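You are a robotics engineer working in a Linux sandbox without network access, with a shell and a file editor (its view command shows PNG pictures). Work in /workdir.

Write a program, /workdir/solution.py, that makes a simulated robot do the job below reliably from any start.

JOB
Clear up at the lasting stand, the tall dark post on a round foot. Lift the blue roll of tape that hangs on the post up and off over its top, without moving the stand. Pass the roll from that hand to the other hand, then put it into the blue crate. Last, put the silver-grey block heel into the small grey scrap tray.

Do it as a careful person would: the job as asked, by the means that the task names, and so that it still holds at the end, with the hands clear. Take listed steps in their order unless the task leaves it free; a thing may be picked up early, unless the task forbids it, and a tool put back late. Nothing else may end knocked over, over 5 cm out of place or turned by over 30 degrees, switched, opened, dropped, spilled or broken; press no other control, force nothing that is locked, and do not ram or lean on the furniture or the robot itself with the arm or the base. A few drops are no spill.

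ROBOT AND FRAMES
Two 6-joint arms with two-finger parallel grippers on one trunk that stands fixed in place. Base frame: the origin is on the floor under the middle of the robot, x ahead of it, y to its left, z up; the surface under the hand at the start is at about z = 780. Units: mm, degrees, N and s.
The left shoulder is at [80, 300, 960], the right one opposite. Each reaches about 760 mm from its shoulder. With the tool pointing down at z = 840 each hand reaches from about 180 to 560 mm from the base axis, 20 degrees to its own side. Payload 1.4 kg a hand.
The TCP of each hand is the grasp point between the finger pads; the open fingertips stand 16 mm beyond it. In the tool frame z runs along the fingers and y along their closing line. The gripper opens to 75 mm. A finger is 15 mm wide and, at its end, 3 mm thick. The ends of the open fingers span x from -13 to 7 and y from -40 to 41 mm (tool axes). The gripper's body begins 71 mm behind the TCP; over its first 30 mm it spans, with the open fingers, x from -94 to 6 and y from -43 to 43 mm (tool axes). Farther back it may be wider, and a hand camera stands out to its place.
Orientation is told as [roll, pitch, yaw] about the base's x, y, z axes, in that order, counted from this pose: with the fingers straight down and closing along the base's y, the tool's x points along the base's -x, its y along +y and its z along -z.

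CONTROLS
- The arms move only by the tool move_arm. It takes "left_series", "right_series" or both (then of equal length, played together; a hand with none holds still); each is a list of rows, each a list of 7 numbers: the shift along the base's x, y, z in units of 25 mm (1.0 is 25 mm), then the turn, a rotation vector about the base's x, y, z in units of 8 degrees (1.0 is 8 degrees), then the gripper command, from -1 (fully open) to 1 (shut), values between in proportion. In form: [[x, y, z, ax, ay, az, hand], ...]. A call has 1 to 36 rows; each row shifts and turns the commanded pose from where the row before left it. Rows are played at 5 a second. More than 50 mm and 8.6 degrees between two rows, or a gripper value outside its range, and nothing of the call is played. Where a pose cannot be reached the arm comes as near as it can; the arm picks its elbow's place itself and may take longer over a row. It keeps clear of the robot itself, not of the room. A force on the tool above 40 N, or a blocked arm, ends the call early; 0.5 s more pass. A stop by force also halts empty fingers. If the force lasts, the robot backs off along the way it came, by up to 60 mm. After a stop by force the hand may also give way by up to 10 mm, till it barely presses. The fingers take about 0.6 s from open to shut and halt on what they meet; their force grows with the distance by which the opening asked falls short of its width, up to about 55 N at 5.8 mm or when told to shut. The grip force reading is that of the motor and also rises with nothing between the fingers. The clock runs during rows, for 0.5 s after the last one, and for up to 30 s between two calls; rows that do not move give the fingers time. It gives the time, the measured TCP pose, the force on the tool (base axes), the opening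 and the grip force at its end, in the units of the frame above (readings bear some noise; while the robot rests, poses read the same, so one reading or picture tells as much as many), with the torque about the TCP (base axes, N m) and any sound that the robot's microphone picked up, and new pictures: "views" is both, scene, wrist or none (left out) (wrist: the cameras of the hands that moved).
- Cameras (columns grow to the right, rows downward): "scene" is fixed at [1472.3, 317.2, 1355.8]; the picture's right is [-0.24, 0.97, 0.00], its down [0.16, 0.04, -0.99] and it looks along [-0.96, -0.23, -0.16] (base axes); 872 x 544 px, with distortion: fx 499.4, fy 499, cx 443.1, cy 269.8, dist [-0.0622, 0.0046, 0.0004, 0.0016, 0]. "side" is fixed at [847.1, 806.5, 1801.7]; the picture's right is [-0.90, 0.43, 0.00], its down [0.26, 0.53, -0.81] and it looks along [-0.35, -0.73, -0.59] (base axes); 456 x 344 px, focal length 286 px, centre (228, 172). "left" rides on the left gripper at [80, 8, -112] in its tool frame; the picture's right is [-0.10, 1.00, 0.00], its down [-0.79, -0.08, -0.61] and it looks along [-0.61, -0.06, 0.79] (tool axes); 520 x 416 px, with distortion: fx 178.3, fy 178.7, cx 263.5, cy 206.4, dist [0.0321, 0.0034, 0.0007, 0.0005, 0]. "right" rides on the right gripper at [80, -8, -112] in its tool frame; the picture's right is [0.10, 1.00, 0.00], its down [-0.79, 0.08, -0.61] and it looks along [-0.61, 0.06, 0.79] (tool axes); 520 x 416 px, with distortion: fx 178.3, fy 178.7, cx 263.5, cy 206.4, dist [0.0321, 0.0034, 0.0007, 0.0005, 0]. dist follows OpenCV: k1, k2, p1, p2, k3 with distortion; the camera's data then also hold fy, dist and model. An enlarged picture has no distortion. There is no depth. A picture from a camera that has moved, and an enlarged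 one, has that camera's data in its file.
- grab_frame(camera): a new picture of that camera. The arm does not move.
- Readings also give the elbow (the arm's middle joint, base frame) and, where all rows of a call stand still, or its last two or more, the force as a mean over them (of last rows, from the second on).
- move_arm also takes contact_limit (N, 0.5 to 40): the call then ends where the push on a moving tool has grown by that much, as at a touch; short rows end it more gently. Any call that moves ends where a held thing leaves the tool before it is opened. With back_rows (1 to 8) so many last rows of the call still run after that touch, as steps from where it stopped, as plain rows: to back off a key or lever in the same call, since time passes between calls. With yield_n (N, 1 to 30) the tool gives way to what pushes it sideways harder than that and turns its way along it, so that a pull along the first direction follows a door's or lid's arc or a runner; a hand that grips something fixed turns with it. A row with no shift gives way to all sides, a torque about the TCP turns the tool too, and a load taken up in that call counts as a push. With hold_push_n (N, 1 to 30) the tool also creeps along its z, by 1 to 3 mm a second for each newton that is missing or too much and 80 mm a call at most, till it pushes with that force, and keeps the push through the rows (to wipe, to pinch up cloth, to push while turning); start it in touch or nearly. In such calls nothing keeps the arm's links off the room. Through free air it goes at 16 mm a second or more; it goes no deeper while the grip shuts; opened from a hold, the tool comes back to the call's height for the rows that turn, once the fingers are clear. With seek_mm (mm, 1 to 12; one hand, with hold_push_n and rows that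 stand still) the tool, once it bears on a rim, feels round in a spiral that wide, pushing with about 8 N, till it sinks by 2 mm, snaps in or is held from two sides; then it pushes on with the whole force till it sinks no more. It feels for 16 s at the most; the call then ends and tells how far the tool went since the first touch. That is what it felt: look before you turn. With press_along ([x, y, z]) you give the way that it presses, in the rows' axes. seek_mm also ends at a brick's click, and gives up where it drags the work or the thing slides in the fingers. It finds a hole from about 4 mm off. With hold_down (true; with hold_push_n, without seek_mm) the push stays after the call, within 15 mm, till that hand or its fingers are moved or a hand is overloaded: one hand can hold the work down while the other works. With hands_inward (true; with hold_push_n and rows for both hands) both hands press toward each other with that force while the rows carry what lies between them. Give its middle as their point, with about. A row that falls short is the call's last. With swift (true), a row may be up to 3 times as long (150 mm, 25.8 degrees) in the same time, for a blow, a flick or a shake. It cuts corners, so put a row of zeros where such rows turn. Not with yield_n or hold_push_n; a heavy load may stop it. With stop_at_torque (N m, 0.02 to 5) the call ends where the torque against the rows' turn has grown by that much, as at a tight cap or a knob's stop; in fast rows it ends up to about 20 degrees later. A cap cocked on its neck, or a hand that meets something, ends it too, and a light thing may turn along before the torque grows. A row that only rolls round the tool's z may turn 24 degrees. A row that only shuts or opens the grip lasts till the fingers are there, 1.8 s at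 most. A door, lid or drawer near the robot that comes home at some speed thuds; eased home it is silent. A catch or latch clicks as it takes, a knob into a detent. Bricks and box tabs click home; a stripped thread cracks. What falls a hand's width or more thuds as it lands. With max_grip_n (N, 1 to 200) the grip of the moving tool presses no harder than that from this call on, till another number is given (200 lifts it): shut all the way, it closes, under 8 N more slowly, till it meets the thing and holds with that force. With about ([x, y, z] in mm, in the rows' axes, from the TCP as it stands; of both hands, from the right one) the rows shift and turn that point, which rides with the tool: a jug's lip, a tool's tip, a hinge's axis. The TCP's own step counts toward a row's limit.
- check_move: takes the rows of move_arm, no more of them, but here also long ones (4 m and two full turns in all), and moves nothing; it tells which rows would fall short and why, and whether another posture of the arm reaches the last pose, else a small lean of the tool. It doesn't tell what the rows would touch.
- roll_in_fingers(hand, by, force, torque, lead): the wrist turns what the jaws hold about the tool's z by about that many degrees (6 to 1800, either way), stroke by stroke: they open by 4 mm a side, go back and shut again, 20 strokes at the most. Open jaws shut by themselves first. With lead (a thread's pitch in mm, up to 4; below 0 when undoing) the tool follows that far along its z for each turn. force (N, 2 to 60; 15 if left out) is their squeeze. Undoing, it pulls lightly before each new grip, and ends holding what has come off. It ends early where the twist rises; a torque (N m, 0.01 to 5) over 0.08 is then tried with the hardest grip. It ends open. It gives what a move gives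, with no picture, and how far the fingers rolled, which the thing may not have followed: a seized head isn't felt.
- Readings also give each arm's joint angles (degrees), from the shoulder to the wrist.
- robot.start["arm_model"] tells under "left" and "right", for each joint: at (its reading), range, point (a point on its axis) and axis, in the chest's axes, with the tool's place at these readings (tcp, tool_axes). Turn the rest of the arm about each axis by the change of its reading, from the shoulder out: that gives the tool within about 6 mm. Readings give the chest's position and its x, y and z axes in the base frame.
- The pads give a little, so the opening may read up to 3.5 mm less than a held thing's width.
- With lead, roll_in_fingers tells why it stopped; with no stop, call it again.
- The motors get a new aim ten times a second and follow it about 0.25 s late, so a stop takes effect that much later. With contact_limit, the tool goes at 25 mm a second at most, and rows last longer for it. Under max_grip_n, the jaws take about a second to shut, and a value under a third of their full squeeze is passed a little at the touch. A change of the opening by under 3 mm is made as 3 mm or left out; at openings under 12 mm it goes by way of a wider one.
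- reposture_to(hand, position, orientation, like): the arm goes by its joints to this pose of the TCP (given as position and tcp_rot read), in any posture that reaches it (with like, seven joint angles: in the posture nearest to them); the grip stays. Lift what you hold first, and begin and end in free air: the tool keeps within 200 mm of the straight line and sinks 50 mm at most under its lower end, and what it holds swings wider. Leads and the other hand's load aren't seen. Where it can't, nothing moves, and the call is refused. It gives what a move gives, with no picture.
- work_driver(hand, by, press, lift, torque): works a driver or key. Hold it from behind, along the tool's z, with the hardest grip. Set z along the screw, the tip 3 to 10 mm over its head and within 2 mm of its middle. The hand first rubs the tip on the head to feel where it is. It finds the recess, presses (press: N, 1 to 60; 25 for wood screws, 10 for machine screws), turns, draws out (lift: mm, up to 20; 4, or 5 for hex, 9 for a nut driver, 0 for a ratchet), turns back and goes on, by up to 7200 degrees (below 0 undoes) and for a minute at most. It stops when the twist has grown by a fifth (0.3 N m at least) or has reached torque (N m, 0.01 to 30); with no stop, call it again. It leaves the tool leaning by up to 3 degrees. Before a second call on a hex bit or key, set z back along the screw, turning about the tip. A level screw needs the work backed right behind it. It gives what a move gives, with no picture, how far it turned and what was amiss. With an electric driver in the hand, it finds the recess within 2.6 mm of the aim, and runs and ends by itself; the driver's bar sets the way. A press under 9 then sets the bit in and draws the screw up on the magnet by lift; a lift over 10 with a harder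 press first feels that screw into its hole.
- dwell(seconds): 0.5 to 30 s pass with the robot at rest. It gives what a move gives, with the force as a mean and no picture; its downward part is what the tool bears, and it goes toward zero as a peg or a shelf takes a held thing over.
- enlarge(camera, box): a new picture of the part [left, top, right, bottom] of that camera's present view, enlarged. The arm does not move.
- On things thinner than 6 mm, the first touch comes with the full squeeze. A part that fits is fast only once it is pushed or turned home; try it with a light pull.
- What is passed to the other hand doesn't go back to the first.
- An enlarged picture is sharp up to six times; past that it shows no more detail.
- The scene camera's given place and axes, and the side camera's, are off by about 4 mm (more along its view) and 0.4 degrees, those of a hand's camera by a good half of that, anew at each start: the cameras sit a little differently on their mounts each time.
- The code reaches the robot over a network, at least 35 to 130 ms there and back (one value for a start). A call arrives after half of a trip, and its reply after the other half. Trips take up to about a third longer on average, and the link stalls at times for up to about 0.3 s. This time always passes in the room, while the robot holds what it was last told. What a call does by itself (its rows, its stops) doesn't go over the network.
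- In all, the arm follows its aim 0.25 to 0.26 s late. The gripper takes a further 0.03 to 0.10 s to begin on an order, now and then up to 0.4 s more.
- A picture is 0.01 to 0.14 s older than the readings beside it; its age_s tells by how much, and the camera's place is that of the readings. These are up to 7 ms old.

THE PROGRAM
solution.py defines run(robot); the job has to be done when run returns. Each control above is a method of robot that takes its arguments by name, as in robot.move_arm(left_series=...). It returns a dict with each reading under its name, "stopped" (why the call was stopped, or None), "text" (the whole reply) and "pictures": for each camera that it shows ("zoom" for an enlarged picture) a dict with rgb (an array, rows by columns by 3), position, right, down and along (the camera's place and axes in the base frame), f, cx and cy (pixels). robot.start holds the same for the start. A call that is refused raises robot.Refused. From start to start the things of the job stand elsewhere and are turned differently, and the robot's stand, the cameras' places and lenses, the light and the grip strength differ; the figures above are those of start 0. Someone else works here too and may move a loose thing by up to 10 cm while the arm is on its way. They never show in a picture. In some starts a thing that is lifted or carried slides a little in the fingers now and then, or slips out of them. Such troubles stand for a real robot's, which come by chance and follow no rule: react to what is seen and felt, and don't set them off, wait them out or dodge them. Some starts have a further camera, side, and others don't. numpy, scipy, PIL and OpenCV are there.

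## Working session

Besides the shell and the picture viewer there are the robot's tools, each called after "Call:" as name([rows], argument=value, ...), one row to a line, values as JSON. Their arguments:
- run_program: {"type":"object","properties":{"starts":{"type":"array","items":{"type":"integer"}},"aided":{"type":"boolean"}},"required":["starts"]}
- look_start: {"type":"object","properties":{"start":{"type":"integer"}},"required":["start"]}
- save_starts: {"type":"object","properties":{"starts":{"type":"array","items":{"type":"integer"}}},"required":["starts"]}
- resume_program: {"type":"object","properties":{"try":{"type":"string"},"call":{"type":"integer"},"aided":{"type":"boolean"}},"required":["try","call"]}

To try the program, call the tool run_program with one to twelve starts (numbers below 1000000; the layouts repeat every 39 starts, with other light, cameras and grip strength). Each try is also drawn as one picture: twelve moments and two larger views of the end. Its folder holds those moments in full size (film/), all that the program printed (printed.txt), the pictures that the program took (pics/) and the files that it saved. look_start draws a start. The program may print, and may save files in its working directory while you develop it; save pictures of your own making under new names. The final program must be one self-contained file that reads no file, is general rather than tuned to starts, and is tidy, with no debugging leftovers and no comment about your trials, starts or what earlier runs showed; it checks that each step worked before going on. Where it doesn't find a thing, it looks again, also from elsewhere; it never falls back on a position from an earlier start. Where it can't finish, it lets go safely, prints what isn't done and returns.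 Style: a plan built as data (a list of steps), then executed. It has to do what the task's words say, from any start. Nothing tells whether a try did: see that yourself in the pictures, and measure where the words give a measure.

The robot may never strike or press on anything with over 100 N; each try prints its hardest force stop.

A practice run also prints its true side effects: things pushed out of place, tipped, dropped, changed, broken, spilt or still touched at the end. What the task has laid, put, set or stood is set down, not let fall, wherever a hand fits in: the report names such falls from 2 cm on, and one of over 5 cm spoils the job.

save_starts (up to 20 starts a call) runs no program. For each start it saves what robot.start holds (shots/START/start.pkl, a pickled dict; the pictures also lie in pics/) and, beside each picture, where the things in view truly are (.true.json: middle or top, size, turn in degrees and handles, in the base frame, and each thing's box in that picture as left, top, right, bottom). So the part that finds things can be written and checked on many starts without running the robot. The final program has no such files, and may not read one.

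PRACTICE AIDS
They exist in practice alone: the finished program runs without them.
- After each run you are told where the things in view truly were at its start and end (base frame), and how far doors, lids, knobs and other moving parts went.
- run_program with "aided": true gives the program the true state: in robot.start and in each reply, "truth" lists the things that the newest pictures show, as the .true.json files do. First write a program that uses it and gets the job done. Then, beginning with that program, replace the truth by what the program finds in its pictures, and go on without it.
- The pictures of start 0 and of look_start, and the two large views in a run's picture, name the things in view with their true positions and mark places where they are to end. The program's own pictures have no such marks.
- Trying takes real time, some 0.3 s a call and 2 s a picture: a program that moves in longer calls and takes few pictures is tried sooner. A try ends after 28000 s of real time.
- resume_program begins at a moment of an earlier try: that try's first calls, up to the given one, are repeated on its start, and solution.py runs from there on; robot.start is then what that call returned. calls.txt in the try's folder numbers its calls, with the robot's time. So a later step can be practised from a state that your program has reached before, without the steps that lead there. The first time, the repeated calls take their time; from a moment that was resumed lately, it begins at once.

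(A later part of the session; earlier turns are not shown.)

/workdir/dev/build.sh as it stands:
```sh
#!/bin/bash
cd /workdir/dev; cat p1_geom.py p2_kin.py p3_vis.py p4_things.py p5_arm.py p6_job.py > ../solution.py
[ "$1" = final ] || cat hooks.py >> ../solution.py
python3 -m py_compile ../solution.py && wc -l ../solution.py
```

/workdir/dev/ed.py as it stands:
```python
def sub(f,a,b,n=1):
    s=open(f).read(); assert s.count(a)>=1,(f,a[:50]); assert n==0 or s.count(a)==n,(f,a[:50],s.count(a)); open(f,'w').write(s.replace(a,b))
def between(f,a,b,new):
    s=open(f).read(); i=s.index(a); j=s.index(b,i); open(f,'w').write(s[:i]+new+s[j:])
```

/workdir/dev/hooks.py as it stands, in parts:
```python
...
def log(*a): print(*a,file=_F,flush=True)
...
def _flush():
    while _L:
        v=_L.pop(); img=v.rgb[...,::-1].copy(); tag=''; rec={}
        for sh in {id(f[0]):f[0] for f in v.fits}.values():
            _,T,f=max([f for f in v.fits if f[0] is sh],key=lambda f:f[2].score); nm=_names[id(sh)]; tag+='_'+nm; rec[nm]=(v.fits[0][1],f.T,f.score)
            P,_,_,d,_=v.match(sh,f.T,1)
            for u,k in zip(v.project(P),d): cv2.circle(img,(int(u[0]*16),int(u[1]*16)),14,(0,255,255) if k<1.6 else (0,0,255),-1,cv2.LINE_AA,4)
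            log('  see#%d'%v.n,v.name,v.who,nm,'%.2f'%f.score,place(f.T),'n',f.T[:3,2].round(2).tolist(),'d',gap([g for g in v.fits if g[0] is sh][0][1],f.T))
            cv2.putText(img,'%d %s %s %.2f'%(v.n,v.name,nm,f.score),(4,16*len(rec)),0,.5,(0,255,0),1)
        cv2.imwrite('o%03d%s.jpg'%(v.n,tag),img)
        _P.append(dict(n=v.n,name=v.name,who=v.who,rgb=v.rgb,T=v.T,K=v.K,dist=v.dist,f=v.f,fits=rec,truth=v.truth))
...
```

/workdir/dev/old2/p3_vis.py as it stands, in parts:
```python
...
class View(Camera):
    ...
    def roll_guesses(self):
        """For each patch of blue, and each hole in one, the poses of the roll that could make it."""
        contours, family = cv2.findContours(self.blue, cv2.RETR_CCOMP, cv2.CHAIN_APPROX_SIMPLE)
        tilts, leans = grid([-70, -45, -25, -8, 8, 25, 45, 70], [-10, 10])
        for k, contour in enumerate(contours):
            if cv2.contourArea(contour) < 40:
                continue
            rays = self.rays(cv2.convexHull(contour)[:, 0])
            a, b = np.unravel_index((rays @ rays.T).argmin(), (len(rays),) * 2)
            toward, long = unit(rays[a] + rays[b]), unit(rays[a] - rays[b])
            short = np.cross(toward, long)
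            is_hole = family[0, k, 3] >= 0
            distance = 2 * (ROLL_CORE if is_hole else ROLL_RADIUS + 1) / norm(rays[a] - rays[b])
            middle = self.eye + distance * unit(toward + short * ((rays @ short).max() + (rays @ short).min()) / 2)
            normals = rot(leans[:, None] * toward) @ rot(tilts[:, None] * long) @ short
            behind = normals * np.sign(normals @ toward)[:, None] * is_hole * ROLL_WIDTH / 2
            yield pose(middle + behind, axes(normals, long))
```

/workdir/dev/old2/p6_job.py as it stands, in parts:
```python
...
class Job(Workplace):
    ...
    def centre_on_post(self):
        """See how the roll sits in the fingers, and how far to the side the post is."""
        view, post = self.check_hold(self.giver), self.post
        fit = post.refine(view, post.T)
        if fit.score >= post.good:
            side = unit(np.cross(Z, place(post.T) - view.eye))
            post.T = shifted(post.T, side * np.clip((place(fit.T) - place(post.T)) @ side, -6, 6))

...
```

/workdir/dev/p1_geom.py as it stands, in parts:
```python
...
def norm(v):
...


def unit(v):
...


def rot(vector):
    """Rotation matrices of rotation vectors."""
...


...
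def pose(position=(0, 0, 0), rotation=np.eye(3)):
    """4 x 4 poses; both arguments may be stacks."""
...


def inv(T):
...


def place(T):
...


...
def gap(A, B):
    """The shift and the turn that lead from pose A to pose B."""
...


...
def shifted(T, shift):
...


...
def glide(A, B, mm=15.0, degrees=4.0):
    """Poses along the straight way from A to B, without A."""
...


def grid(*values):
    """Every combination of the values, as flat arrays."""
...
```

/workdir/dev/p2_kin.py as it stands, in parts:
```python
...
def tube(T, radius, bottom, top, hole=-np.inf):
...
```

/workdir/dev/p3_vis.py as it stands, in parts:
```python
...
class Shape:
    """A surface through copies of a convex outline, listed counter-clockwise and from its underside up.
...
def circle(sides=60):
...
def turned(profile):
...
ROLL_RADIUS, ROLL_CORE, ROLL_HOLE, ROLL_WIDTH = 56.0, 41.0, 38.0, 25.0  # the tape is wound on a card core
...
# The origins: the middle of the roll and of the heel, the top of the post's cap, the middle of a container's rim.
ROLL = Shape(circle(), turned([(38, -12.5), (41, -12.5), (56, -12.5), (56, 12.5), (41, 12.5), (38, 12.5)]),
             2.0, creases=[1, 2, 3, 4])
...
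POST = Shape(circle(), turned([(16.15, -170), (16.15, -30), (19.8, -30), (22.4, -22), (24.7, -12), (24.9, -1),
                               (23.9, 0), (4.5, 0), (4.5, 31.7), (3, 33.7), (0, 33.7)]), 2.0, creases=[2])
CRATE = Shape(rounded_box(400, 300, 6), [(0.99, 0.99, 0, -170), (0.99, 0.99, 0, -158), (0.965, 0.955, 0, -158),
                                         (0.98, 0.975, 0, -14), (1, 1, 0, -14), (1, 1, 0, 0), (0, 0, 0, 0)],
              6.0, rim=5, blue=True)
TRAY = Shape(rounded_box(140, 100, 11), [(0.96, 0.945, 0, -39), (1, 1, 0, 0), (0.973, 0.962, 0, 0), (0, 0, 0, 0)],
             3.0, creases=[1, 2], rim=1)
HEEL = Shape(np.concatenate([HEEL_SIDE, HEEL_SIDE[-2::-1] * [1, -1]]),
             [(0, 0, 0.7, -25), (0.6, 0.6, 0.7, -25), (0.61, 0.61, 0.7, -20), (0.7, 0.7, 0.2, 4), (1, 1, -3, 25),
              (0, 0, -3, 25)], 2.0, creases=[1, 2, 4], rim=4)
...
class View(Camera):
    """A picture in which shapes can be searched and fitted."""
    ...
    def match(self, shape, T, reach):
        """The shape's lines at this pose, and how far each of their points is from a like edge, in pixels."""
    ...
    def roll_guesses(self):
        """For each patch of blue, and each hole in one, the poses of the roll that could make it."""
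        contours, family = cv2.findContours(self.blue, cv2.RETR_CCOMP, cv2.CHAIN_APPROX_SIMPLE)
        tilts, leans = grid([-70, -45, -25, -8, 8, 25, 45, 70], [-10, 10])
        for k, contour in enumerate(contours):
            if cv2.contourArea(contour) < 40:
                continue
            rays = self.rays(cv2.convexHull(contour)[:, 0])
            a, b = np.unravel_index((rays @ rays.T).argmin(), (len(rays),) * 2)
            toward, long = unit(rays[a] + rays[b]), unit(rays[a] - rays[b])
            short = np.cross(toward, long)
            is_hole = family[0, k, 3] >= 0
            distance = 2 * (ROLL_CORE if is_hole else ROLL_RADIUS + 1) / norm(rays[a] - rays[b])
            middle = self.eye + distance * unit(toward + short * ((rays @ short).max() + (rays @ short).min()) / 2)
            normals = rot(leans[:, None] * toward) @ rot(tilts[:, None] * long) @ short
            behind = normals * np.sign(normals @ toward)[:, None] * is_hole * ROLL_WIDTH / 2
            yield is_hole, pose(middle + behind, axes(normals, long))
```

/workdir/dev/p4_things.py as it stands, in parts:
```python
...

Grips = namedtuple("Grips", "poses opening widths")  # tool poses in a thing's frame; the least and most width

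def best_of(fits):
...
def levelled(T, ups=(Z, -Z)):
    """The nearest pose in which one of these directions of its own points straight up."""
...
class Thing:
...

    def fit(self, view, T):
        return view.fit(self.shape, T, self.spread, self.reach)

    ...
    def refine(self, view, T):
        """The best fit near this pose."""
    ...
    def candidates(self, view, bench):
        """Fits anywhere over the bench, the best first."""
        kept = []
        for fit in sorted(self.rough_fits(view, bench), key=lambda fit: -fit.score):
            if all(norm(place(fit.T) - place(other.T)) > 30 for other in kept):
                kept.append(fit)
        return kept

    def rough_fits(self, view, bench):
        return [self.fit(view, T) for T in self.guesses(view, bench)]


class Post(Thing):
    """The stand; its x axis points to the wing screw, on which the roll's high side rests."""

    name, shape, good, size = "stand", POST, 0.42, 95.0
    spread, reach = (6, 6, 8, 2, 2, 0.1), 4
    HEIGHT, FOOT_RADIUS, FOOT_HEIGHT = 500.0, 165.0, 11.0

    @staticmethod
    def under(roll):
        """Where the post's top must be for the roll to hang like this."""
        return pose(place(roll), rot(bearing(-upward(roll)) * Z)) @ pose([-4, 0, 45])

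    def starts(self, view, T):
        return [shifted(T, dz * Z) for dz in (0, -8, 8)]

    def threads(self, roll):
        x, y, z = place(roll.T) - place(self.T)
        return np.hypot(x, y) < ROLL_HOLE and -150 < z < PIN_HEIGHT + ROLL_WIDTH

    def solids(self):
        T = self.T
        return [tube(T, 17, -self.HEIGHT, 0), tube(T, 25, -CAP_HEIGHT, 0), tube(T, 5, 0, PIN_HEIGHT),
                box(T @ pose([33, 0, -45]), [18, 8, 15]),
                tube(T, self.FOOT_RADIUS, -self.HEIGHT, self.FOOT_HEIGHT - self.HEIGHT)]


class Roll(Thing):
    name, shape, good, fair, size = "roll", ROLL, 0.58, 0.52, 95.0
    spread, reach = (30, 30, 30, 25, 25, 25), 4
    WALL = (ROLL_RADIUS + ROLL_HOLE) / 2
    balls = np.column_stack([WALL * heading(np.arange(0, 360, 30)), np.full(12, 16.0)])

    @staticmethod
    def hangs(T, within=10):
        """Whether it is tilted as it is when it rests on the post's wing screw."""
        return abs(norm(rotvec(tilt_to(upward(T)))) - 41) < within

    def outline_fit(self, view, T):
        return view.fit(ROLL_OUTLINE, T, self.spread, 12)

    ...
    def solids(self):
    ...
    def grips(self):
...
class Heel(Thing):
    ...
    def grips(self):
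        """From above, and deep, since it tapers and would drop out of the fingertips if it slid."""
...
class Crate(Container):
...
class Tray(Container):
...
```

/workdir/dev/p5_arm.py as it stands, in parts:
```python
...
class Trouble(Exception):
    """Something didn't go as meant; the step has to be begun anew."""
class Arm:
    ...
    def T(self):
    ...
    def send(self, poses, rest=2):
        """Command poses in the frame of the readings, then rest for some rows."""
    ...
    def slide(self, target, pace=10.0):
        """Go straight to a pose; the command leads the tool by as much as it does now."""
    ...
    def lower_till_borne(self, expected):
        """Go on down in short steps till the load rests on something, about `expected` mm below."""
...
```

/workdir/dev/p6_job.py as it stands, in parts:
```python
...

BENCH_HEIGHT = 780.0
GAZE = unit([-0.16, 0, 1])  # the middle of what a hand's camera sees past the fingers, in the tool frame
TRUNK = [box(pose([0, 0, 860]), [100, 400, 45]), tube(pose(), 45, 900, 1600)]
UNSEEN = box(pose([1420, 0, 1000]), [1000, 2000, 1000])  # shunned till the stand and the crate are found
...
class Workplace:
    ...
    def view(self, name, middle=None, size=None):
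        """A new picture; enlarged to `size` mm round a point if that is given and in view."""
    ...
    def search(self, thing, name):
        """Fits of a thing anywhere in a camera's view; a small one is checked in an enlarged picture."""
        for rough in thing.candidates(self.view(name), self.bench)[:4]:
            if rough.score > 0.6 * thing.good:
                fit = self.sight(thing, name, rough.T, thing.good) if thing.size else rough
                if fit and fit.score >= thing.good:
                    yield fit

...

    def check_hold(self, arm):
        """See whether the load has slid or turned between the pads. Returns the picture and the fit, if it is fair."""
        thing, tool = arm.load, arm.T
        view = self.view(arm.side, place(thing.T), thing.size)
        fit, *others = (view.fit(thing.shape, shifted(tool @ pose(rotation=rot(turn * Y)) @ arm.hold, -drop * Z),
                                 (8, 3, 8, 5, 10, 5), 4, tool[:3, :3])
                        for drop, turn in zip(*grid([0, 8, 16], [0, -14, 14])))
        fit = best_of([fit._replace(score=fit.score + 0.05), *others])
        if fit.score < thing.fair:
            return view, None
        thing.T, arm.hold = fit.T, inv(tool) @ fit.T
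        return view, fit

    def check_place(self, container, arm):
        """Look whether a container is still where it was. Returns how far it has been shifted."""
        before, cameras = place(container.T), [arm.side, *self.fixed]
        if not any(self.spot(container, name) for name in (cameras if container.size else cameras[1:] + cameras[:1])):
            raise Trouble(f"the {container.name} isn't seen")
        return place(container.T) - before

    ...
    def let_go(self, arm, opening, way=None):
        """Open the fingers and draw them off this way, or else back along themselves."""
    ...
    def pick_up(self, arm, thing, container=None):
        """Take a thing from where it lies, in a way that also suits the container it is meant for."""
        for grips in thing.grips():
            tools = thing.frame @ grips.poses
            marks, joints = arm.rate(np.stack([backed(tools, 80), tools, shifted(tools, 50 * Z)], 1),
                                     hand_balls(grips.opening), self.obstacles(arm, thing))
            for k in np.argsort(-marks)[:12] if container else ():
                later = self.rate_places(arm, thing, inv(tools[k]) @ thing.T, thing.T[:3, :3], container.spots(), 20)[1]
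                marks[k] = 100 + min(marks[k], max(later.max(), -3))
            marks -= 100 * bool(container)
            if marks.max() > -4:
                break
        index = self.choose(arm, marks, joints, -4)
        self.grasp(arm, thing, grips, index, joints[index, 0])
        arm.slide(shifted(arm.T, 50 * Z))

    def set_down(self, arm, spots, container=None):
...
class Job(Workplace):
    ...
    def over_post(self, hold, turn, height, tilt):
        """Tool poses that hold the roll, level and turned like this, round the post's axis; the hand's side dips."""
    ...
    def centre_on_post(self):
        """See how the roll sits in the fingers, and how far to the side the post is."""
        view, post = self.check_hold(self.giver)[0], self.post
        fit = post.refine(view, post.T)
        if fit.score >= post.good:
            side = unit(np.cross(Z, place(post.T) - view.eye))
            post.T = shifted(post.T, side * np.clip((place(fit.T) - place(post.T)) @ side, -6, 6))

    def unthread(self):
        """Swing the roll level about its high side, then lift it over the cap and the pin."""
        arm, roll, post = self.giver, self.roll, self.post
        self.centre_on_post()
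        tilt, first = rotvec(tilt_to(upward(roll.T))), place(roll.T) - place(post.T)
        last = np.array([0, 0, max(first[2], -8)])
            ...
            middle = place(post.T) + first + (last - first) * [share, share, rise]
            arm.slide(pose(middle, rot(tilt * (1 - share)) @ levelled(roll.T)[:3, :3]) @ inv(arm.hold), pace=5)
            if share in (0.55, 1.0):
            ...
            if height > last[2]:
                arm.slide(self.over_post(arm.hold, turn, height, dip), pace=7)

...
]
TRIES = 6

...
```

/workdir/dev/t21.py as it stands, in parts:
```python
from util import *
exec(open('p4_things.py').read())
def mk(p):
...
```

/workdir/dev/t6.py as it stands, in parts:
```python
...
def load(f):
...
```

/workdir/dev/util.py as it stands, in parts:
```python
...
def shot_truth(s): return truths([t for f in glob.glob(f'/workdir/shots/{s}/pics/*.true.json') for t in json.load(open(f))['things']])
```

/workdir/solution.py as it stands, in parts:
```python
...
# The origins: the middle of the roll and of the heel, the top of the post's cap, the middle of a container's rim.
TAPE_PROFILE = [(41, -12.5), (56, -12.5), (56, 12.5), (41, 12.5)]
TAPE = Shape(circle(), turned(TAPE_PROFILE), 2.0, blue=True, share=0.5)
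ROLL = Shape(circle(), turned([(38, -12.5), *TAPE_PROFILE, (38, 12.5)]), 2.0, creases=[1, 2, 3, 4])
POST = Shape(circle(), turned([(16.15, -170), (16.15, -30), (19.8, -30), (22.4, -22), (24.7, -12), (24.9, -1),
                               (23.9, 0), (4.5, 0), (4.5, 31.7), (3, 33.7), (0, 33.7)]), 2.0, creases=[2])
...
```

```bash
cd /workdir/dev; python3 - <<'E'
from ed import *
f='p3_vis.py'
between(f,'ROLL = Shape','POST =','''TAPE_PROFILE = [(41, -12.5), (56, -12.5), (56, 12.5), (41, 12.5)]
TAPE = Shape(circle(), turned(TAPE_PROFILE), 2.0, blue=True)
ROLL = Shape(circle(), turned([(38, -12.5), *TAPE_PROFILE, (38, 12.5)]), 2.0, creases=[1, 2, 3, 4])
''')
sub(f,'yield is_hole, pose(middle + behind','yield pose(middle + behind')
f='p4_things.py'
between(f,'    def outline_fit','    def solids(self):\n        return [tube(self.T, ROLL_RADIUS','''    def can_be(self, T):
        """At first it hangs on the post; later it can also lie on something, or be near where it was."""
        height = T[2, 3] - BENCH_HEIGHT
        hanging = abs(height - Post.HEIGHT + 45) < 90 and self.hangs(T, 20)
        return hanging or self.T is not None and (-50 < height < 80 or norm(place(T) - place(self.T)) < 80)

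    def onto_blue(self, view, T):
        return view.fit(TAPE, T, self.spread, 12).T

    def starts(self, view, T):
        """Its outline hardly tells to which side it leans, so both are tried."""
        ray = unit(place(T) - view.eye)
        face = T[:3, 2] * -np.sign(T[:3, 2] @ ray)
        long, mirror = unit(np.cross(ray, face)), 2 * np.degrees(np.arcsin(ray @ face))
        return [T] + [self.onto_blue(view, pose(place(T), rot(tilt * long) @ T[:3, :3]))
                      for tilt in (0, 12, -12, 25, mirror, mirror - 12)]

    def guesses(self, view, bench):
        return [self.onto_blue(view, T) for T in view.roll_guesses() if norm((place(T) - bench)[:2]) < 700 and self.can_be(T)]

''')
between(f,'''        kept = []
        for fit in sorted(self.rough''','class Post(','''        kept = []
        for fit in sorted((self.fit(view, T) for T in self.guesses(view, bench)), key=lambda fit: -fit.score):
            if self.can_be(fit.T) and all(norm(place(fit.T) - place(other.T)) > 30 for other in kept):
                kept.append(fit)
        return kept


''')
sub(f,'''    def fit(self, view, T):
        return view.fit(self.shape''','''    def can_be(self, T):
        return True

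    def fit(self, view, T):
        return view.fit(self.shape''')
sub(f,'"roll", ROLL, 0.58, 0.52','"roll", ROLL, 0.62, 0.58')
sub(f,'Grips = namedtuple','BENCH_HEIGHT = 780.0\n\nGrips = namedtuple')
sub('p6_job.py','BENCH_HEIGHT = 780.0\n','')
sub('p6_job.py','if fit and fit.score >= thing.good:\n','if fit and fit.score >= thing.good and thing.can_be(fit.T):\n')
sub('p3_vis.py','yield pose(middle + behind','yield from pose(middle + behind')
sub('p3_vis.py','"""For each patch of blue, and each hole in one, the poses of the roll that could make it."""','"""The poses of the roll that could make a patch of blue, or a hole in one."""')
E
cat > t27.py <<'E'
# all shots: candidates for roll / crate / tray / heel from the fixed cameras
from t21 import *
bench=np.array([550,0,780.])
for s in range(int(sys.argv[1]),40,2):
    st=pickle.load(open(f'/workdir/shots/{s}/start.pkl','rb')); tr=shot_truth(s); o=[]
    for cam in ('scene','side'):
        if cam not in st['pictures']: continue
        v=View(st['pictures'][cam]); o.append(cam[:2])
        for th,k,dz in ((Roll(),'ring',0),(Crate(),'crate',0),(Tray(),'tray',0),(Heel(),'heel',-25)):
            if k not in tr: o.append(k[0]+'?'); continue
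            C=th.candidates(v,bench); hit=[i for i,c in enumerate(C) if norm(place(c.T)-place(tr[k])-dz*Z)<(60 if k=='ring' else 35)]
            fa=max([c.score for i,c in enumerate(C) if i not in hit and norm(place(c.T)-place(tr[k]))>80],default=0)
            o.append('%s%s/%d'%(k[0],'%d:%d'%(hit[0],100*C[hit[0]].score) if hit else '--',100*fa))
    print(s,*o,flush=True)
E
(OMP_NUM_THREADS=1 python3 t27.py 0 > /tmp/a0 & OMP_NUM_THREADS=1 python3 t27.py 1 > /tmp/a1; wait); cat /tmp/a0 /tmp/a1 | sort -n
```

```text
0 sc r0:80/0 c0:83/0 t0:73/55 h0:85/47 si r--/82 c0:78/0 t--/56 h0:92/67
1 sc r0:82/26 c0:76/0 t0:68/47 h0:87/53 si r0:86/0 c0:73/11 t0:71/57 h0:87/67
2 sc r0:79/30 c0:81/0 t1:54/54 h0:87/50 si r0:70/0 c0:55/0 t0:76/56 h0:83/74
3 sc r0:81/0 c0:72/0 t--/56 h0:89/39 si r0:85/0 c0:78/0 t0:69/48 h0:87/72
4 sc r0:82/25 c0:76/22 t0:66/40 h0:87/58 si r--/77 c0:79/32 t--/47 h0:79/76
5 sc r0:81/0 c0:78/0 t--/48 h0:81/51 si r--/89 c0:76/0 t--/51 h0:87/62
6 sc r0:84/0 c0:86/0 t0:69/56 h0:84/39 si r--/84 c0:79/0 t--/57 h--/60
7 sc r0:82/22 c0:76/0 t0:65/50 h0:89/54 si r0:71/0 c0:70/2 t0:72/47 h0:94/67
8 sc r0:92/33 c0:78/23 t0:67/51 h0:89/31 si r0:70/0 c--/39 t0:71/44 h0:83/65
9 sc r0:67/0 c0:80/9 t0:63/53 h0:90/60 si r0:73/0 c0:88/50 t0:67/44 h0:91/66
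10 sc r0:81/55 c0:82/37 t--/48 h0:81/60 si r0:77/0 c0:72/0 t0:69/48 h0:91/75
11 sc r0:88/0 c0:84/46 t0:71/48 h0:86/52 si r0:77/0 c0:92/0 t0:66/54 h0:82/63
12 sc r0:81/0 c0:73/0 t0:58/54 h0:89/52 si r0:73/0 c--/23 t0:75/38 h0:86/72
13 sc r0:84/0 c0:62/5 t--/39 h0:83/44 si r0:87/0 c0:71/43 t0:73/52 h0:89/37
14 sc r0:85/0 c0:77/0 t--/65 h0:85/42 si r0:75/0 c0:87/0 t0:63/54 h0:91/44
15 sc r0:70/0 c0:88/55 t0:71/55 h0:82/50 si r0:87/0 c0:74/0 t0:69/45 h0:98/56
16 sc r0:79/56 c0:83/31 t0:58/48 h0:85/37 si r0:90/0 c0:77/0 t0:67/54 h0:82/63
17 sc r0:81/0 c0:80/31 t0:63/54 h0:88/60 si r0:73/0 c0:72/22 t0:66/45 h0:87/75
18 sc r0:80/50 c0:75/24 t0:67/53 h0:88/41 si r0:78/0 c0:78/33 t0:55/48 h0:95/57
19 sc r0:84/32 c0:63/29 t0:55/37 h0:84/49 si r--/72 c0:73/34 t--/51 h0:88/66
20 sc r0:83/0 c0:49/20 t--/40 h0:84/52 si r--/0 c0:75/37 t--/46 h0:87/67
21 sc r0:85/0 c0:78/0 t0:71/55 h0:89/56 si r0:81/0 c0:69/31 t0:65/54 h0:67/41
22 sc r0:73/0 c0:77/28 t0:73/52 h0:83/43 si r0:71/0 c0:69/38 t0:73/52 h0:86/72
23 sc r0:81/0 c0:84/30 t0:72/41 h0:88/62 si r0:79/0 c0:69/14 t--/57 h0:93/50
24 sc r0:80/0 c0:57/14 t--/39 h0:83/42 si r0:82/0 c0:88/0 t--/43 h0:80/66
25 sc r0:81/0 c0:68/0 t--/45 h0:83/45 si r--/84 c0:67/24 t--/55 h0:95/67
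26 sc r0:74/59 c0:84/57 t0:55/47 h0:88/53 si r0:79/0 c0:82/0 t--/57 h0:83/74
27 sc r0:82/0 c0:72/53 t--/49 h0:83/28 si r0:81/0 c0:62/13 t0:58/43 h0:81/72
28 sc r0:82/0 c0:78/0 t0:54/48 h0:88/47 si r0:78/0 c0:94/0 t--/49 h0:74/72
29 sc r0:75/0 c0:76/23 t0:71/51 h0:91/55 si r0:81/0 c0:76/35 t0:55/54 h--/83
30 sc r0:79/54 c0:74/0 t0:69/46 h0:88/62 si r--/0 c0:73/35 t0:47/42 h0:78/60
31 sc r0:83/0 c0:78/40 t1:54/58 h0:82/54 si r0:80/0 c0:81/0 t--/37 h0:89/63
32 sc r0:80/24 c0:74/0 t0:68/62 h0:88/47 si r0:76/0 c0:66/29 t0:64/53 h1:68/75
33 sc r0:80/0 c0:87/0 t0:68/48 h0:86/63 si r--/75 c0:82/0 t--/56 h0:91/64
34 sc r0:84/0 c0:71/0 t--/42 h0:87/52 si r--/0 c0:94/0 t--/43 h0:90/54
35 sc r0:80/0 c0:82/0 t0:73/46 h0:90/54 si r--/85 c0:91/51 t--/44 h0:86/59
36 sc r0:85/0 c0:73/0 t--/43 h0:88/46 si r0:78/0 c0:78/0 t0:60/45 h0:83/57
37 sc r0:86/0 c0:79/41 t0:64/47 h0:80/47 si r0:78/0 c0:93/0 t--/57 h0:90/74
38 sc r0:81/27 c0:72/0 t2:44/48 h0:88/45 si r0:72/0 c0:83/48 t--/52 h0:83/39
39 sc r0:72/0 c0:84/48 t0:69/63 h0:89/52 si r--/79 c0:80/0 t--/50 h0:91/41
```

```bash
cd /workdir/dev; cat > t28.py <<'E'
from t21 import *
import collections
G=collections.defaultdict(list); things=dict(HEEL=Heel(),TRAY=Tray(),CRATE=Crate(),POST=Post(),ROLL=Roll())
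for run in sorted(glob.glob('/workdir/runs/01[0-2]*'))[int(sys.argv[1])::2]:
    P,J=pickle.load(open(run+'/log.pkl','rb'))
    for p in P:
        for k,(T0,T1,s) in p['fits'].items():
            if p['who'].startswith('search') or p['n']>130 and '28' in run[-2:] or (k=='ROLL' and 'check' in p['who']): continue
            if k=='HEEL': T0,T1=(T@pose([3,0,-25]) for T in (T0,T1))
            v=mk(p); f=things[k].refine(v,T0)
            G[k,'fixed' if p['name'] in('scene','side') else 'hand',s>=things[k].fair-.08*(k=='ROLL')].append((round(f.score,2),round(s,2),int(norm(place(f.T)-place(T1))),run[-7:],p['n']))
pickle.dump(dict(G),open('/tmp/g%s'%sys.argv[1],'wb'))
E
(OMP_NUM_THREADS=1 python3 t28.py 0 & OMP_NUM_THREADS=1 python3 t28.py 1; wait); python3 - <<'E'
import pickle,numpy as np
A,B=(pickle.load(open('/tmp/g%d'%k,'rb')) for k in (0,1))
for k in sorted({*A,*B}):
    v=sorted(A.get(k,[])+B.get(k,[])); f=lambda L:' '.join('%.2f(%.2f,%d,%s#%d)'%(a,b,c,d.split('t')[-1],e) for a,b,c,d,e in L)
    print(k,len(v),'med %.2f'%np.median([x[0] for x in v]),f(v[:4] if k[2] else v[::-1][:7]),'| far',f([x for x in v if x[2]>6][:4]) if k[2] else '')
E
```

```text
('CRATE', 'fixed', np.True_) 58 med 0.77 0.54(0.54,3,20#72) 0.55(0.53,0,20#89) 0.62(0.66,0,13#78) 0.62(0.68,0,19#105) | far 
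('CRATE', 'hand', np.True_) 63 med 0.75 0.61(0.65,0,11#14) 0.62(0.68,0,9#14) 0.62(0.71,0,1#12) 0.62(0.72,0,12#14) | far 
('HEEL', 'fixed', np.True_) 19 med 0.79 0.76(0.73,0,9#107) 0.76(0.75,1,15#98) 0.76(0.76,0,8#98) 0.77(0.74,1,4#94) | far 
('HEEL', 'hand', np.False_) 35 med 0.35 0.48(0.40,2,9#196) 0.48(0.39,4,6#97) 0.45(0.38,2,1#94) 0.44(0.38,2,7#99) 0.43(0.45,0,2#92) 0.41(0.39,1,9#142) 0.41(0.34,1,5#99) | far 
('HEEL', 'hand', np.True_) 166 med 0.81 0.52(0.55,1,7#97) 0.53(0.61,8,5#150) 0.55(0.54,2,9#179) 0.55(0.54,3,9#181) | far 0.53(0.61,8,5#150)
('POST', 'fixed', np.False_) 5 med 0.46 0.50(0.50,0,1#8) 0.48(0.48,0,7#8) 0.46(0.46,0,17#8) 0.25(0.28,1,16#8) 0.24(0.25,1,18#8) | far 
('POST', 'fixed', np.True_) 18 med 0.56 0.46(0.57,0,6#8) 0.49(0.51,0,12#8) 0.50(0.53,0,16#10) 0.51(0.53,0,4#8) | far 
('POST', 'hand', np.False_) 23 med 0.33 0.46(0.49,8,9#40) 0.41(0.30,4,16#113) 0.40(0.14,13,16#54) 0.38(0.37,3,16#58) 0.38(0.33,5,16#97) 0.38(0.31,3,16#100) 0.37(0.30,2,16#48) | far 
('POST', 'hand', np.True_) 61 med 0.30 0.12(0.59,20,12#39) 0.12(0.63,45,35#31) 0.14(0.58,18,18#44) 0.16(0.56,23,28#39) | far 0.12(0.59,20,12#39) 0.12(0.63,45,35#31) 0.14(0.58,18,18#44) 0.16(0.56,23,28#39)
('ROLL', 'fixed', np.False_) 4 med 0.76 0.78(0.47,1,15#7) 0.78(0.25,11,9#7) 0.74(0.25,2,18#9) 0.26(0.34,4,18#10) | far 
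('ROLL', 'fixed', np.True_) 23 med 0.84 0.71(0.62,1,11#7) 0.77(0.76,1,9#9) 0.79(0.76,24,18#7) 0.80(0.75,0,15#8) | far 0.79(0.76,24,18#7) 0.81(0.56,8,16#9)
('ROLL', 'hand', np.False_) 19 med 0.78 0.91(0.43,15,13#38) 0.88(0.18,10,19#56) 0.87(0.45,0,11#57) 0.82(0.32,7,5#19) 0.82(0.26,4,28#63) 0.79(0.19,5,12#62) 0.79(0.18,8,18#66) | far 
('ROLL', 'hand', np.True_) 159 med 0.88 0.43(0.88,24,19#58) 0.74(0.66,0,4#19) 0.75(0.71,0,13#26) 0.77(0.72,0,4#17) | far 0.43(0.88,24,19#58) 0.80(0.52,7,5#21) 0.88(0.54,19,11#61)
('TRAY', 'fixed', np.False_) 4 med 0.32 0.45(0.48,0,20#92) 0.34(0.35,0,20#94) 0.30(0.33,1,13#97) 0.26(0.27,3,20#93) | far 
('TRAY', 'fixed', np.True_) 9 med 0.77 0.66(0.64,0,20#96) 0.66(0.68,0,28#94) 0.73(0.76,1,19#108) 0.74(0.70,5,13#99) | far 0.77(0.71,7,17#93) 0.80(0.74,7,12#93)
('TRAY', 'hand', np.True_) 57 med 0.75 0.62(0.59,0,15#117) 0.62(0.65,0,5#120) 0.66(0.64,0,17#116) 0.67(0.66,0,8#116) | far 
```

```bash
cd /workdir/dev; python3 - <<'E'
import glob,re,numpy as np
for d in sorted(glob.glob('/workdir/runs/012*')):
    o=[]
    for l in open(d+'/log.txt'):
        m=re.match(r'#(\d+) t\d+ \w slide<unthread\S* .*lag \[(.*?)\] F \[(.*?)\]',l)
        if m: v=np.array(m[2].split(),float); o.append('%.0f/%.0f'%(np.hypot(*v[:2]),v[2]))
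    p=[l.split()[4][1:] for l in open(d+'/log.txt') if 'POST' in l and 'centre_on' in l]
    print(d[-7:],*o[:14],p[:4])
E
grep -A22 "#7[3-5] .*CRATE" ../runs/012_start12/log.txt | cut -c1-150 | head -22
```

```text
start11 2/-1 2/2 3/5 4/10 1/6 0/5 1/5 2/5 0/2 ['.61', '.61', '.60']
start12 1/3 2/4 4/6 5/11 4/10 1/7 1/7 1/6 0/4 ['.62', '.59', '.61']
start13 2/1 0/4 2/9 4/16 1/12 1/11 0/10 2/11 0/8 ['.66', '.58', '.55']
start15 1/0 1/1 3/2 5/5 3/10 1/9 0/6 2/8 1/5 ['.66', '.60', '.66']
start16 1/2 1/1 1/-0 5/-1 12/-1 17/9 21/29 2/1 3/1 5/2 9/5 14/8 20/11 24/21 ['.26', '.17', '.30', '.14']
start17 1/3 1/5 3/8 4/14 0/10 1/10 1/10 1/8 1/6 ['.66', '.58', '.62']
start18 1/2 1/3 2/7 3/12 1/12 1/12 2/12 2/10 2/6 ['.61', '.58', '.61']
start19 1/1 1/2 3/5 4/10 2/8 1/9 1/10 4/10 1/6 ['.57', '.59', '.61']
start20 2/2 2/4 1/7 1/10 1/8 2/7 2/7 1/3 1/3 ['.61', '.59', '.65']
start28 1/2 1/3 1/6 4/11 4/17 1/12 1/12 2/10 1/7 ['.61', '.56', '.62']
  see#73 scene sight<spot<check_place CRATE 0.84 [598.8 248.8 940. ] n [0.0, -0.0, 1.0] d [  0.2  -3.2 -11.   -0.1   0.2   3.3]
#74 t138 l slide<set_down<put_into 7 [620.  261.6 838.9] lag [ 1.4 -2.3 -1.6  0.1 -0.4 -0.3] F [-0.4  0.7  1.5] w 18.8
#75 t140 l slide<set_down<put_into 3 [620.3 261.  825.2] lag [ 1.3 -2.1 -1.9  0.2 -0.2  0.2] F [-0.1  0.8  1.4] w 18.8
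#76 t141 l slide<set_down<put_into 3 [619.3 261.7 813.5] lag [ 2.1 -2.6 -0.5 -0.3 -0.4  0.1] F [-3.4  0.   0.4] w 18.8
#77 t142 l lower_till_borne<set_down<put_into 1 [620.6 261.8 812.1] lag [ 0.8 -2.7 -3.1 -0.2 -0.1  0.2] F [-4.2  0.3  2.5] w 18.8
#78 t143 l lower_till_borne<set_down<put_into 1 [622.9 261.7 812. ] lag [-1.5 -2.6 -7.  -0.2  0.5  0.2] F [-3.6 -0.1  1.7] w 18.8
#79 t144 l lower_till_borne<set_down<put_into 1 [624.3 261.5 811.7] lag [ -2.9  -2.4 -10.7  -0.2   0.9   0.2] F [-2.8  0.7  2.8] w 18.8
#80 t145 l lower_till_borne<set_down<put_into 1 [624.7 261.6 811.6] lag [ -3.3  -2.5 -14.6  -0.3   1.    0.2] F [-3.9 -0.2  5.1] w 18.8
#81 t146 l lower_till_borne<set_down<put_into 1 [626.6 261.  811.3] lag [ -5.2  -1.9 -18.3   0.    1.4   0.2] F [-4.1  0.2  5.8] w 18.8
#82 t147 l lower_till_borne<set_down<put_into 1 [627.7 260.4 811.9] lag [ -6.3  -1.3 -22.8   0.3   1.7   0.2] F [-5.7 -0.6  6.2] w 18.8
#83 t148 l lower_till_borne<set_down<put_into 1 [630.4 259.4 812. ] lag [ -9.1  -0.3 -26.9   0.7   2.4   0.3] F [-4.6  0.5  6.8] w 18.4
#84 t149 l lower_till_borne<set_down<put_into 1 [630.5 259.2 812.4] lag [ -9.2  -0.1 -20.3   0.7   2.4   0.3] F [-4.1  0.8  5.7] w 18.4
#85 t151 l set_opening<let_go<set_down 0 [626.8 259.6 803. ] lag [ -5.3  -0.5 -10.9   0.6   1.4   0. ] F [-2.7  0.3  1.9] w 39.6
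#86 t153 l slide<let_go<set_down 3 [622.5 259.9 804.5] lag [ 3.  -1.2 10.9  0.4 -0.9 -0.3] F [ 0.1 -0.3 -2.3] w 39.6
#87 t154 l slide<let_go<set_down 5 [631.  260.2 844.4] lag [ 2.5 -2.2 10.9 -0.1 -1.  -0.2] F [ 1.6  0.7 -2.1] w 39.6
#88 t156 l slide<let_go<set_down 3 [630.9 259.9 871.3] lag [ 2.2 -2.9 11.9 -0.2 -0.8 -0.2] F [-0.4 -0.6 -2. ] w 39.6
  see#89 left sight<spot<put_into ROLL 0.78 [607.7 220.1 801.8] n [-0.02, -0.01, 1.0] d [-0.2  1.9  0.5  1.3  1.6 -2.3]
  see#90 scene sight<spot<check_place CRATE 0.83 [599.  248.9 939.9] n [0.0, -0.0, 1.0] d [ 0.2  0.  -0.1 -0.   0.   0. ]
#91 t163 l travel<travel<fold 25 [ 321.7  301.5 1016.7] lag [-2.4 -1.4 -1.  -0.2  0.5  0.3] F [1.2 1.9 1.8] w 39.6
  see#92 scene search<spot<find TRAY 0.63 [516.8 -73.2 812.2] n [-0.01, -0.01, 1.0] d [-0.9 -0.5  0.2  0.4 -0.4  0.4]
  see#93 scene sight<search<spot TRAY 0.74 [507.9 -75.9 809.2] n [-0.01, -0.0, 1.0] d [-8.9 -2.7 -3.   0.1 -0.4 -0.4]
#94 t168 r travel<travel<look_at 14 [ 400.4 -153.2  976.9] lag [ 0.1  1.4 -3.1  0.2  0.4 -0.1] F [0.1 0.6 1. ] w 54.4
```

```bash
cd /workdir/dev; python3 - <<'E'
from ed import *
f='p6_job.py'
between(f,'    def check_hold','    def check_place','''    def check_hold(self, arm):
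        """See whether the load has slid or turned between the pads. Returns the picture."""
        thing, tool = arm.load, arm.T
        view = self.view(arm.side, place(thing.T), thing.size)

        def fit_from(T):
            return view.fit(thing.shape, T, (8, 3, 8, 5, 10, 5), 4, tool[:3, :3])
        fit = fit_from(thing.T)
        if fit.score < 0.75:
            slid = [shifted(tool @ pose(rotation=rot(turn * Y)) @ arm.hold, -drop * Z)
                    for drop, turn in zip(*grid([0, 8, 16], [0, -14, 14]))]
            other = best_of(map(fit_from, slid + thing.starts(view, thing.T)))
            if other.score > fit.score + 0.05 and norm(place(other.T) - place(fit.T)) < 45:
                fit = other
        if fit.score >= thing.fair:
            thing.T, arm.hold = fit.T, inv(tool) @ fit.T
        return view

''')
sub(f,'self.check_hold(self.giver)[0], self.post','self.check_hold(self.giver), self.post')
sub(f,'''        arm.slide(shifted(arm.T, 50 * Z))
''','''        rest, hold, width = place(thing.T), arm.hold, arm.width
        arm.slide(shifted(arm.T, 45 * Z))
        self.check_hold(arm)
        if norm(place(arm.hold) - place(hold)) > 10 or arm.width < width - 2:
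            arm.lower_till_borne((place(thing.T) - rest)[2])
            self.let_go(arm, grips.opening, Z)
            raise Trouble(f"the {thing.name} has slid in the fingers")
''')
sub(f,'''    def unthread(self):''','''    def slide_on_post(self, target, pace):
        """Move the roll; if the post holds it back sideways, give way and reckon with the post lying that way."""
        arm = self.giver
        arm.slide(target, pace)
        lag = gap(arm.reading, arm.aim)[:3] * [1, 1, 0]
        if norm(lag) > 10:
            self.post.T = shifted(self.post.T, -2 * lag)
            arm.send(glide(arm.aim, shifted(arm.aim, -lag)))
            raise Trouble("the roll catches on the post")

    def unthread(self):''')
sub(f,'arm.slide(pose(middle, rot(tilt * (1 - share)) @ levelled(roll.T)[:3, :3]) @ inv(arm.hold), pace=5)','self.slide_on_post(pose(middle, rot(tilt * (1 - share)) @ levelled(roll.T)[:3, :3]) @ inv(arm.hold), 5)')
sub(f,'arm.slide(self.over_post(arm.hold, turn, height, dip), pace=7)','self.slide_on_post(self.over_post(arm.hold, turn, height, dip), 7)')
sub(f,'TRIES = 6','TRIES = 8')
sub('p4_things.py','"stand", POST, 0.42, 95.0','"stand", POST, 0.38, 95.0')
sub('hooks.py',"for sh in {id(f[0]):f[0] for f in v.fits}.values():","for sh in {id(f[0]):f[0] for f in v.fits if f[0] is not TAPE}.values():")
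sub('hooks.py',"rec[nm]=(v.fits[0][1],f.T,f.score)","rec[nm]=([g for g in v.fits if g[0] is sh][0][1],f.T,f.score)")
E
./build.sh; cat mock.py | head -40
```

```text
1594 ../solution.py
import sys,traceback
from util import *
for f in ('p4_things','p5_arm','p6_job'): exec(open('/workdir/dev/'+f+'.py').read())
class Mock:
    class Refused(Exception): pass
    def __init__(s,n,verbose=False):
        s.start=pickle.load(open(f'/workdir/shots/{n}/start.pkl','rb')); G=shot_truth(n); s.v=verbose
        s.G={id(ROLL):pose(place(G['ring']),tilt_to(N0)),id(POST):pose(place(G['post']),rot(47*Z)),id(CRATE):G['crate'],id(TRAY):G['tray'],id(HEEL):G['heel']}
        s.K={h:Chain(s.start,h) for h in('left','right')}; s.q={h:k.zero.copy() for h,k in s.K.items()}; s.T={h:k.tool for h,k in s.K.items()}
        s.aim=dict(s.T); s.w=dict(left=75,right=75); s.held={}; s.rows=0; s.calls=0; s.pics=0; s.track=[]
    def dwell(s,seconds): return s.move_arm()
    def move_arm(s,**kw):
        s.calls+=1; r={'stopped':None}
        for h in s.K:
            for row in kw.get(h+'_series',[]):
                s.rows+=1; d=np.array(row[:6])*ROW_UNITS; assert norm(d[:3])<50 and norm(d[3:])<8.6,d
                s.aim[h]=moved(s.aim[h],d); s.T[h]=s.aim[h]
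                if h in s.held:
                    k,H,_=s.held[h]; low=apply(s.T[h]@H,(ROLL if k==id(ROLL) else HEEL).grid)[...,2].min(); s.T[h]=shifted(s.T[h],max(0,784-low)*Z)
                w=(1-row[6])/2*75
                if d.any():
                    s.q[h],m=s.K[h].inverse(s.T[h],s.q[h])
                    if np.isinf(m): r['out of reach']=1; s.aim[h]=s.T[h]=s.K[h].forward(s.q[h]); break
                if w<1 and h not in s.held:
                    k=min((id(ROLL),id(HEEL)),key=lambda k:norm(place(s.G[k])-place(s.T[h]))); H=inv(s.T[h])@s.G[k]
                    s.held[h]=(k,H,58 if k==id(HEEL) else 24 if abs(H[1,2])>.7 else 20)
                if w>1: s.held.pop(h,None)
                s.w[h]=s.held[h][2] if h in s.held else w
                if h in s.held: s.G[s.held[h][0]]=s.T[h]@s.held[h][1]; s.track.append((h,place(s.G[s.held[h][0]])))
        for h in s.K:
            r[h+'_position']=place(s.T[h]); r[h+'_tcp_rot']=Rotation.from_matrix(s.T[h][:3,:3]@TOOL_DOWN).as_euler('xyz',degrees=True)
            r[h+'_joint angles']=np.insert(s.q[h],2,0); r[h+'_gripper_width']=s.w[h]; r[h+'_ft_force']=[0,0,0]
        return r
class FV:
    def __init__(s,m): s.m=m
    def fit(s,shape,T,*a):
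        G=s.m.G[id(ROLL) if id(shape) not in s.m.G else id(shape)]
        if shape not in (HEEL,TRAY,CRATE,POST): n=G[:3,2]*np.sign(G[:3,2]@T[:3,2]); G=pose(place(G),T[:3,:3]@tilt_to(T[:3,:3].T@n))
        return Fit(G,.8 if norm(place(G)-place(T))<30 else .1,np.eye(6))
    def level_guesses(s,shape,*a): return [s.m.G[id(shape)]]
```

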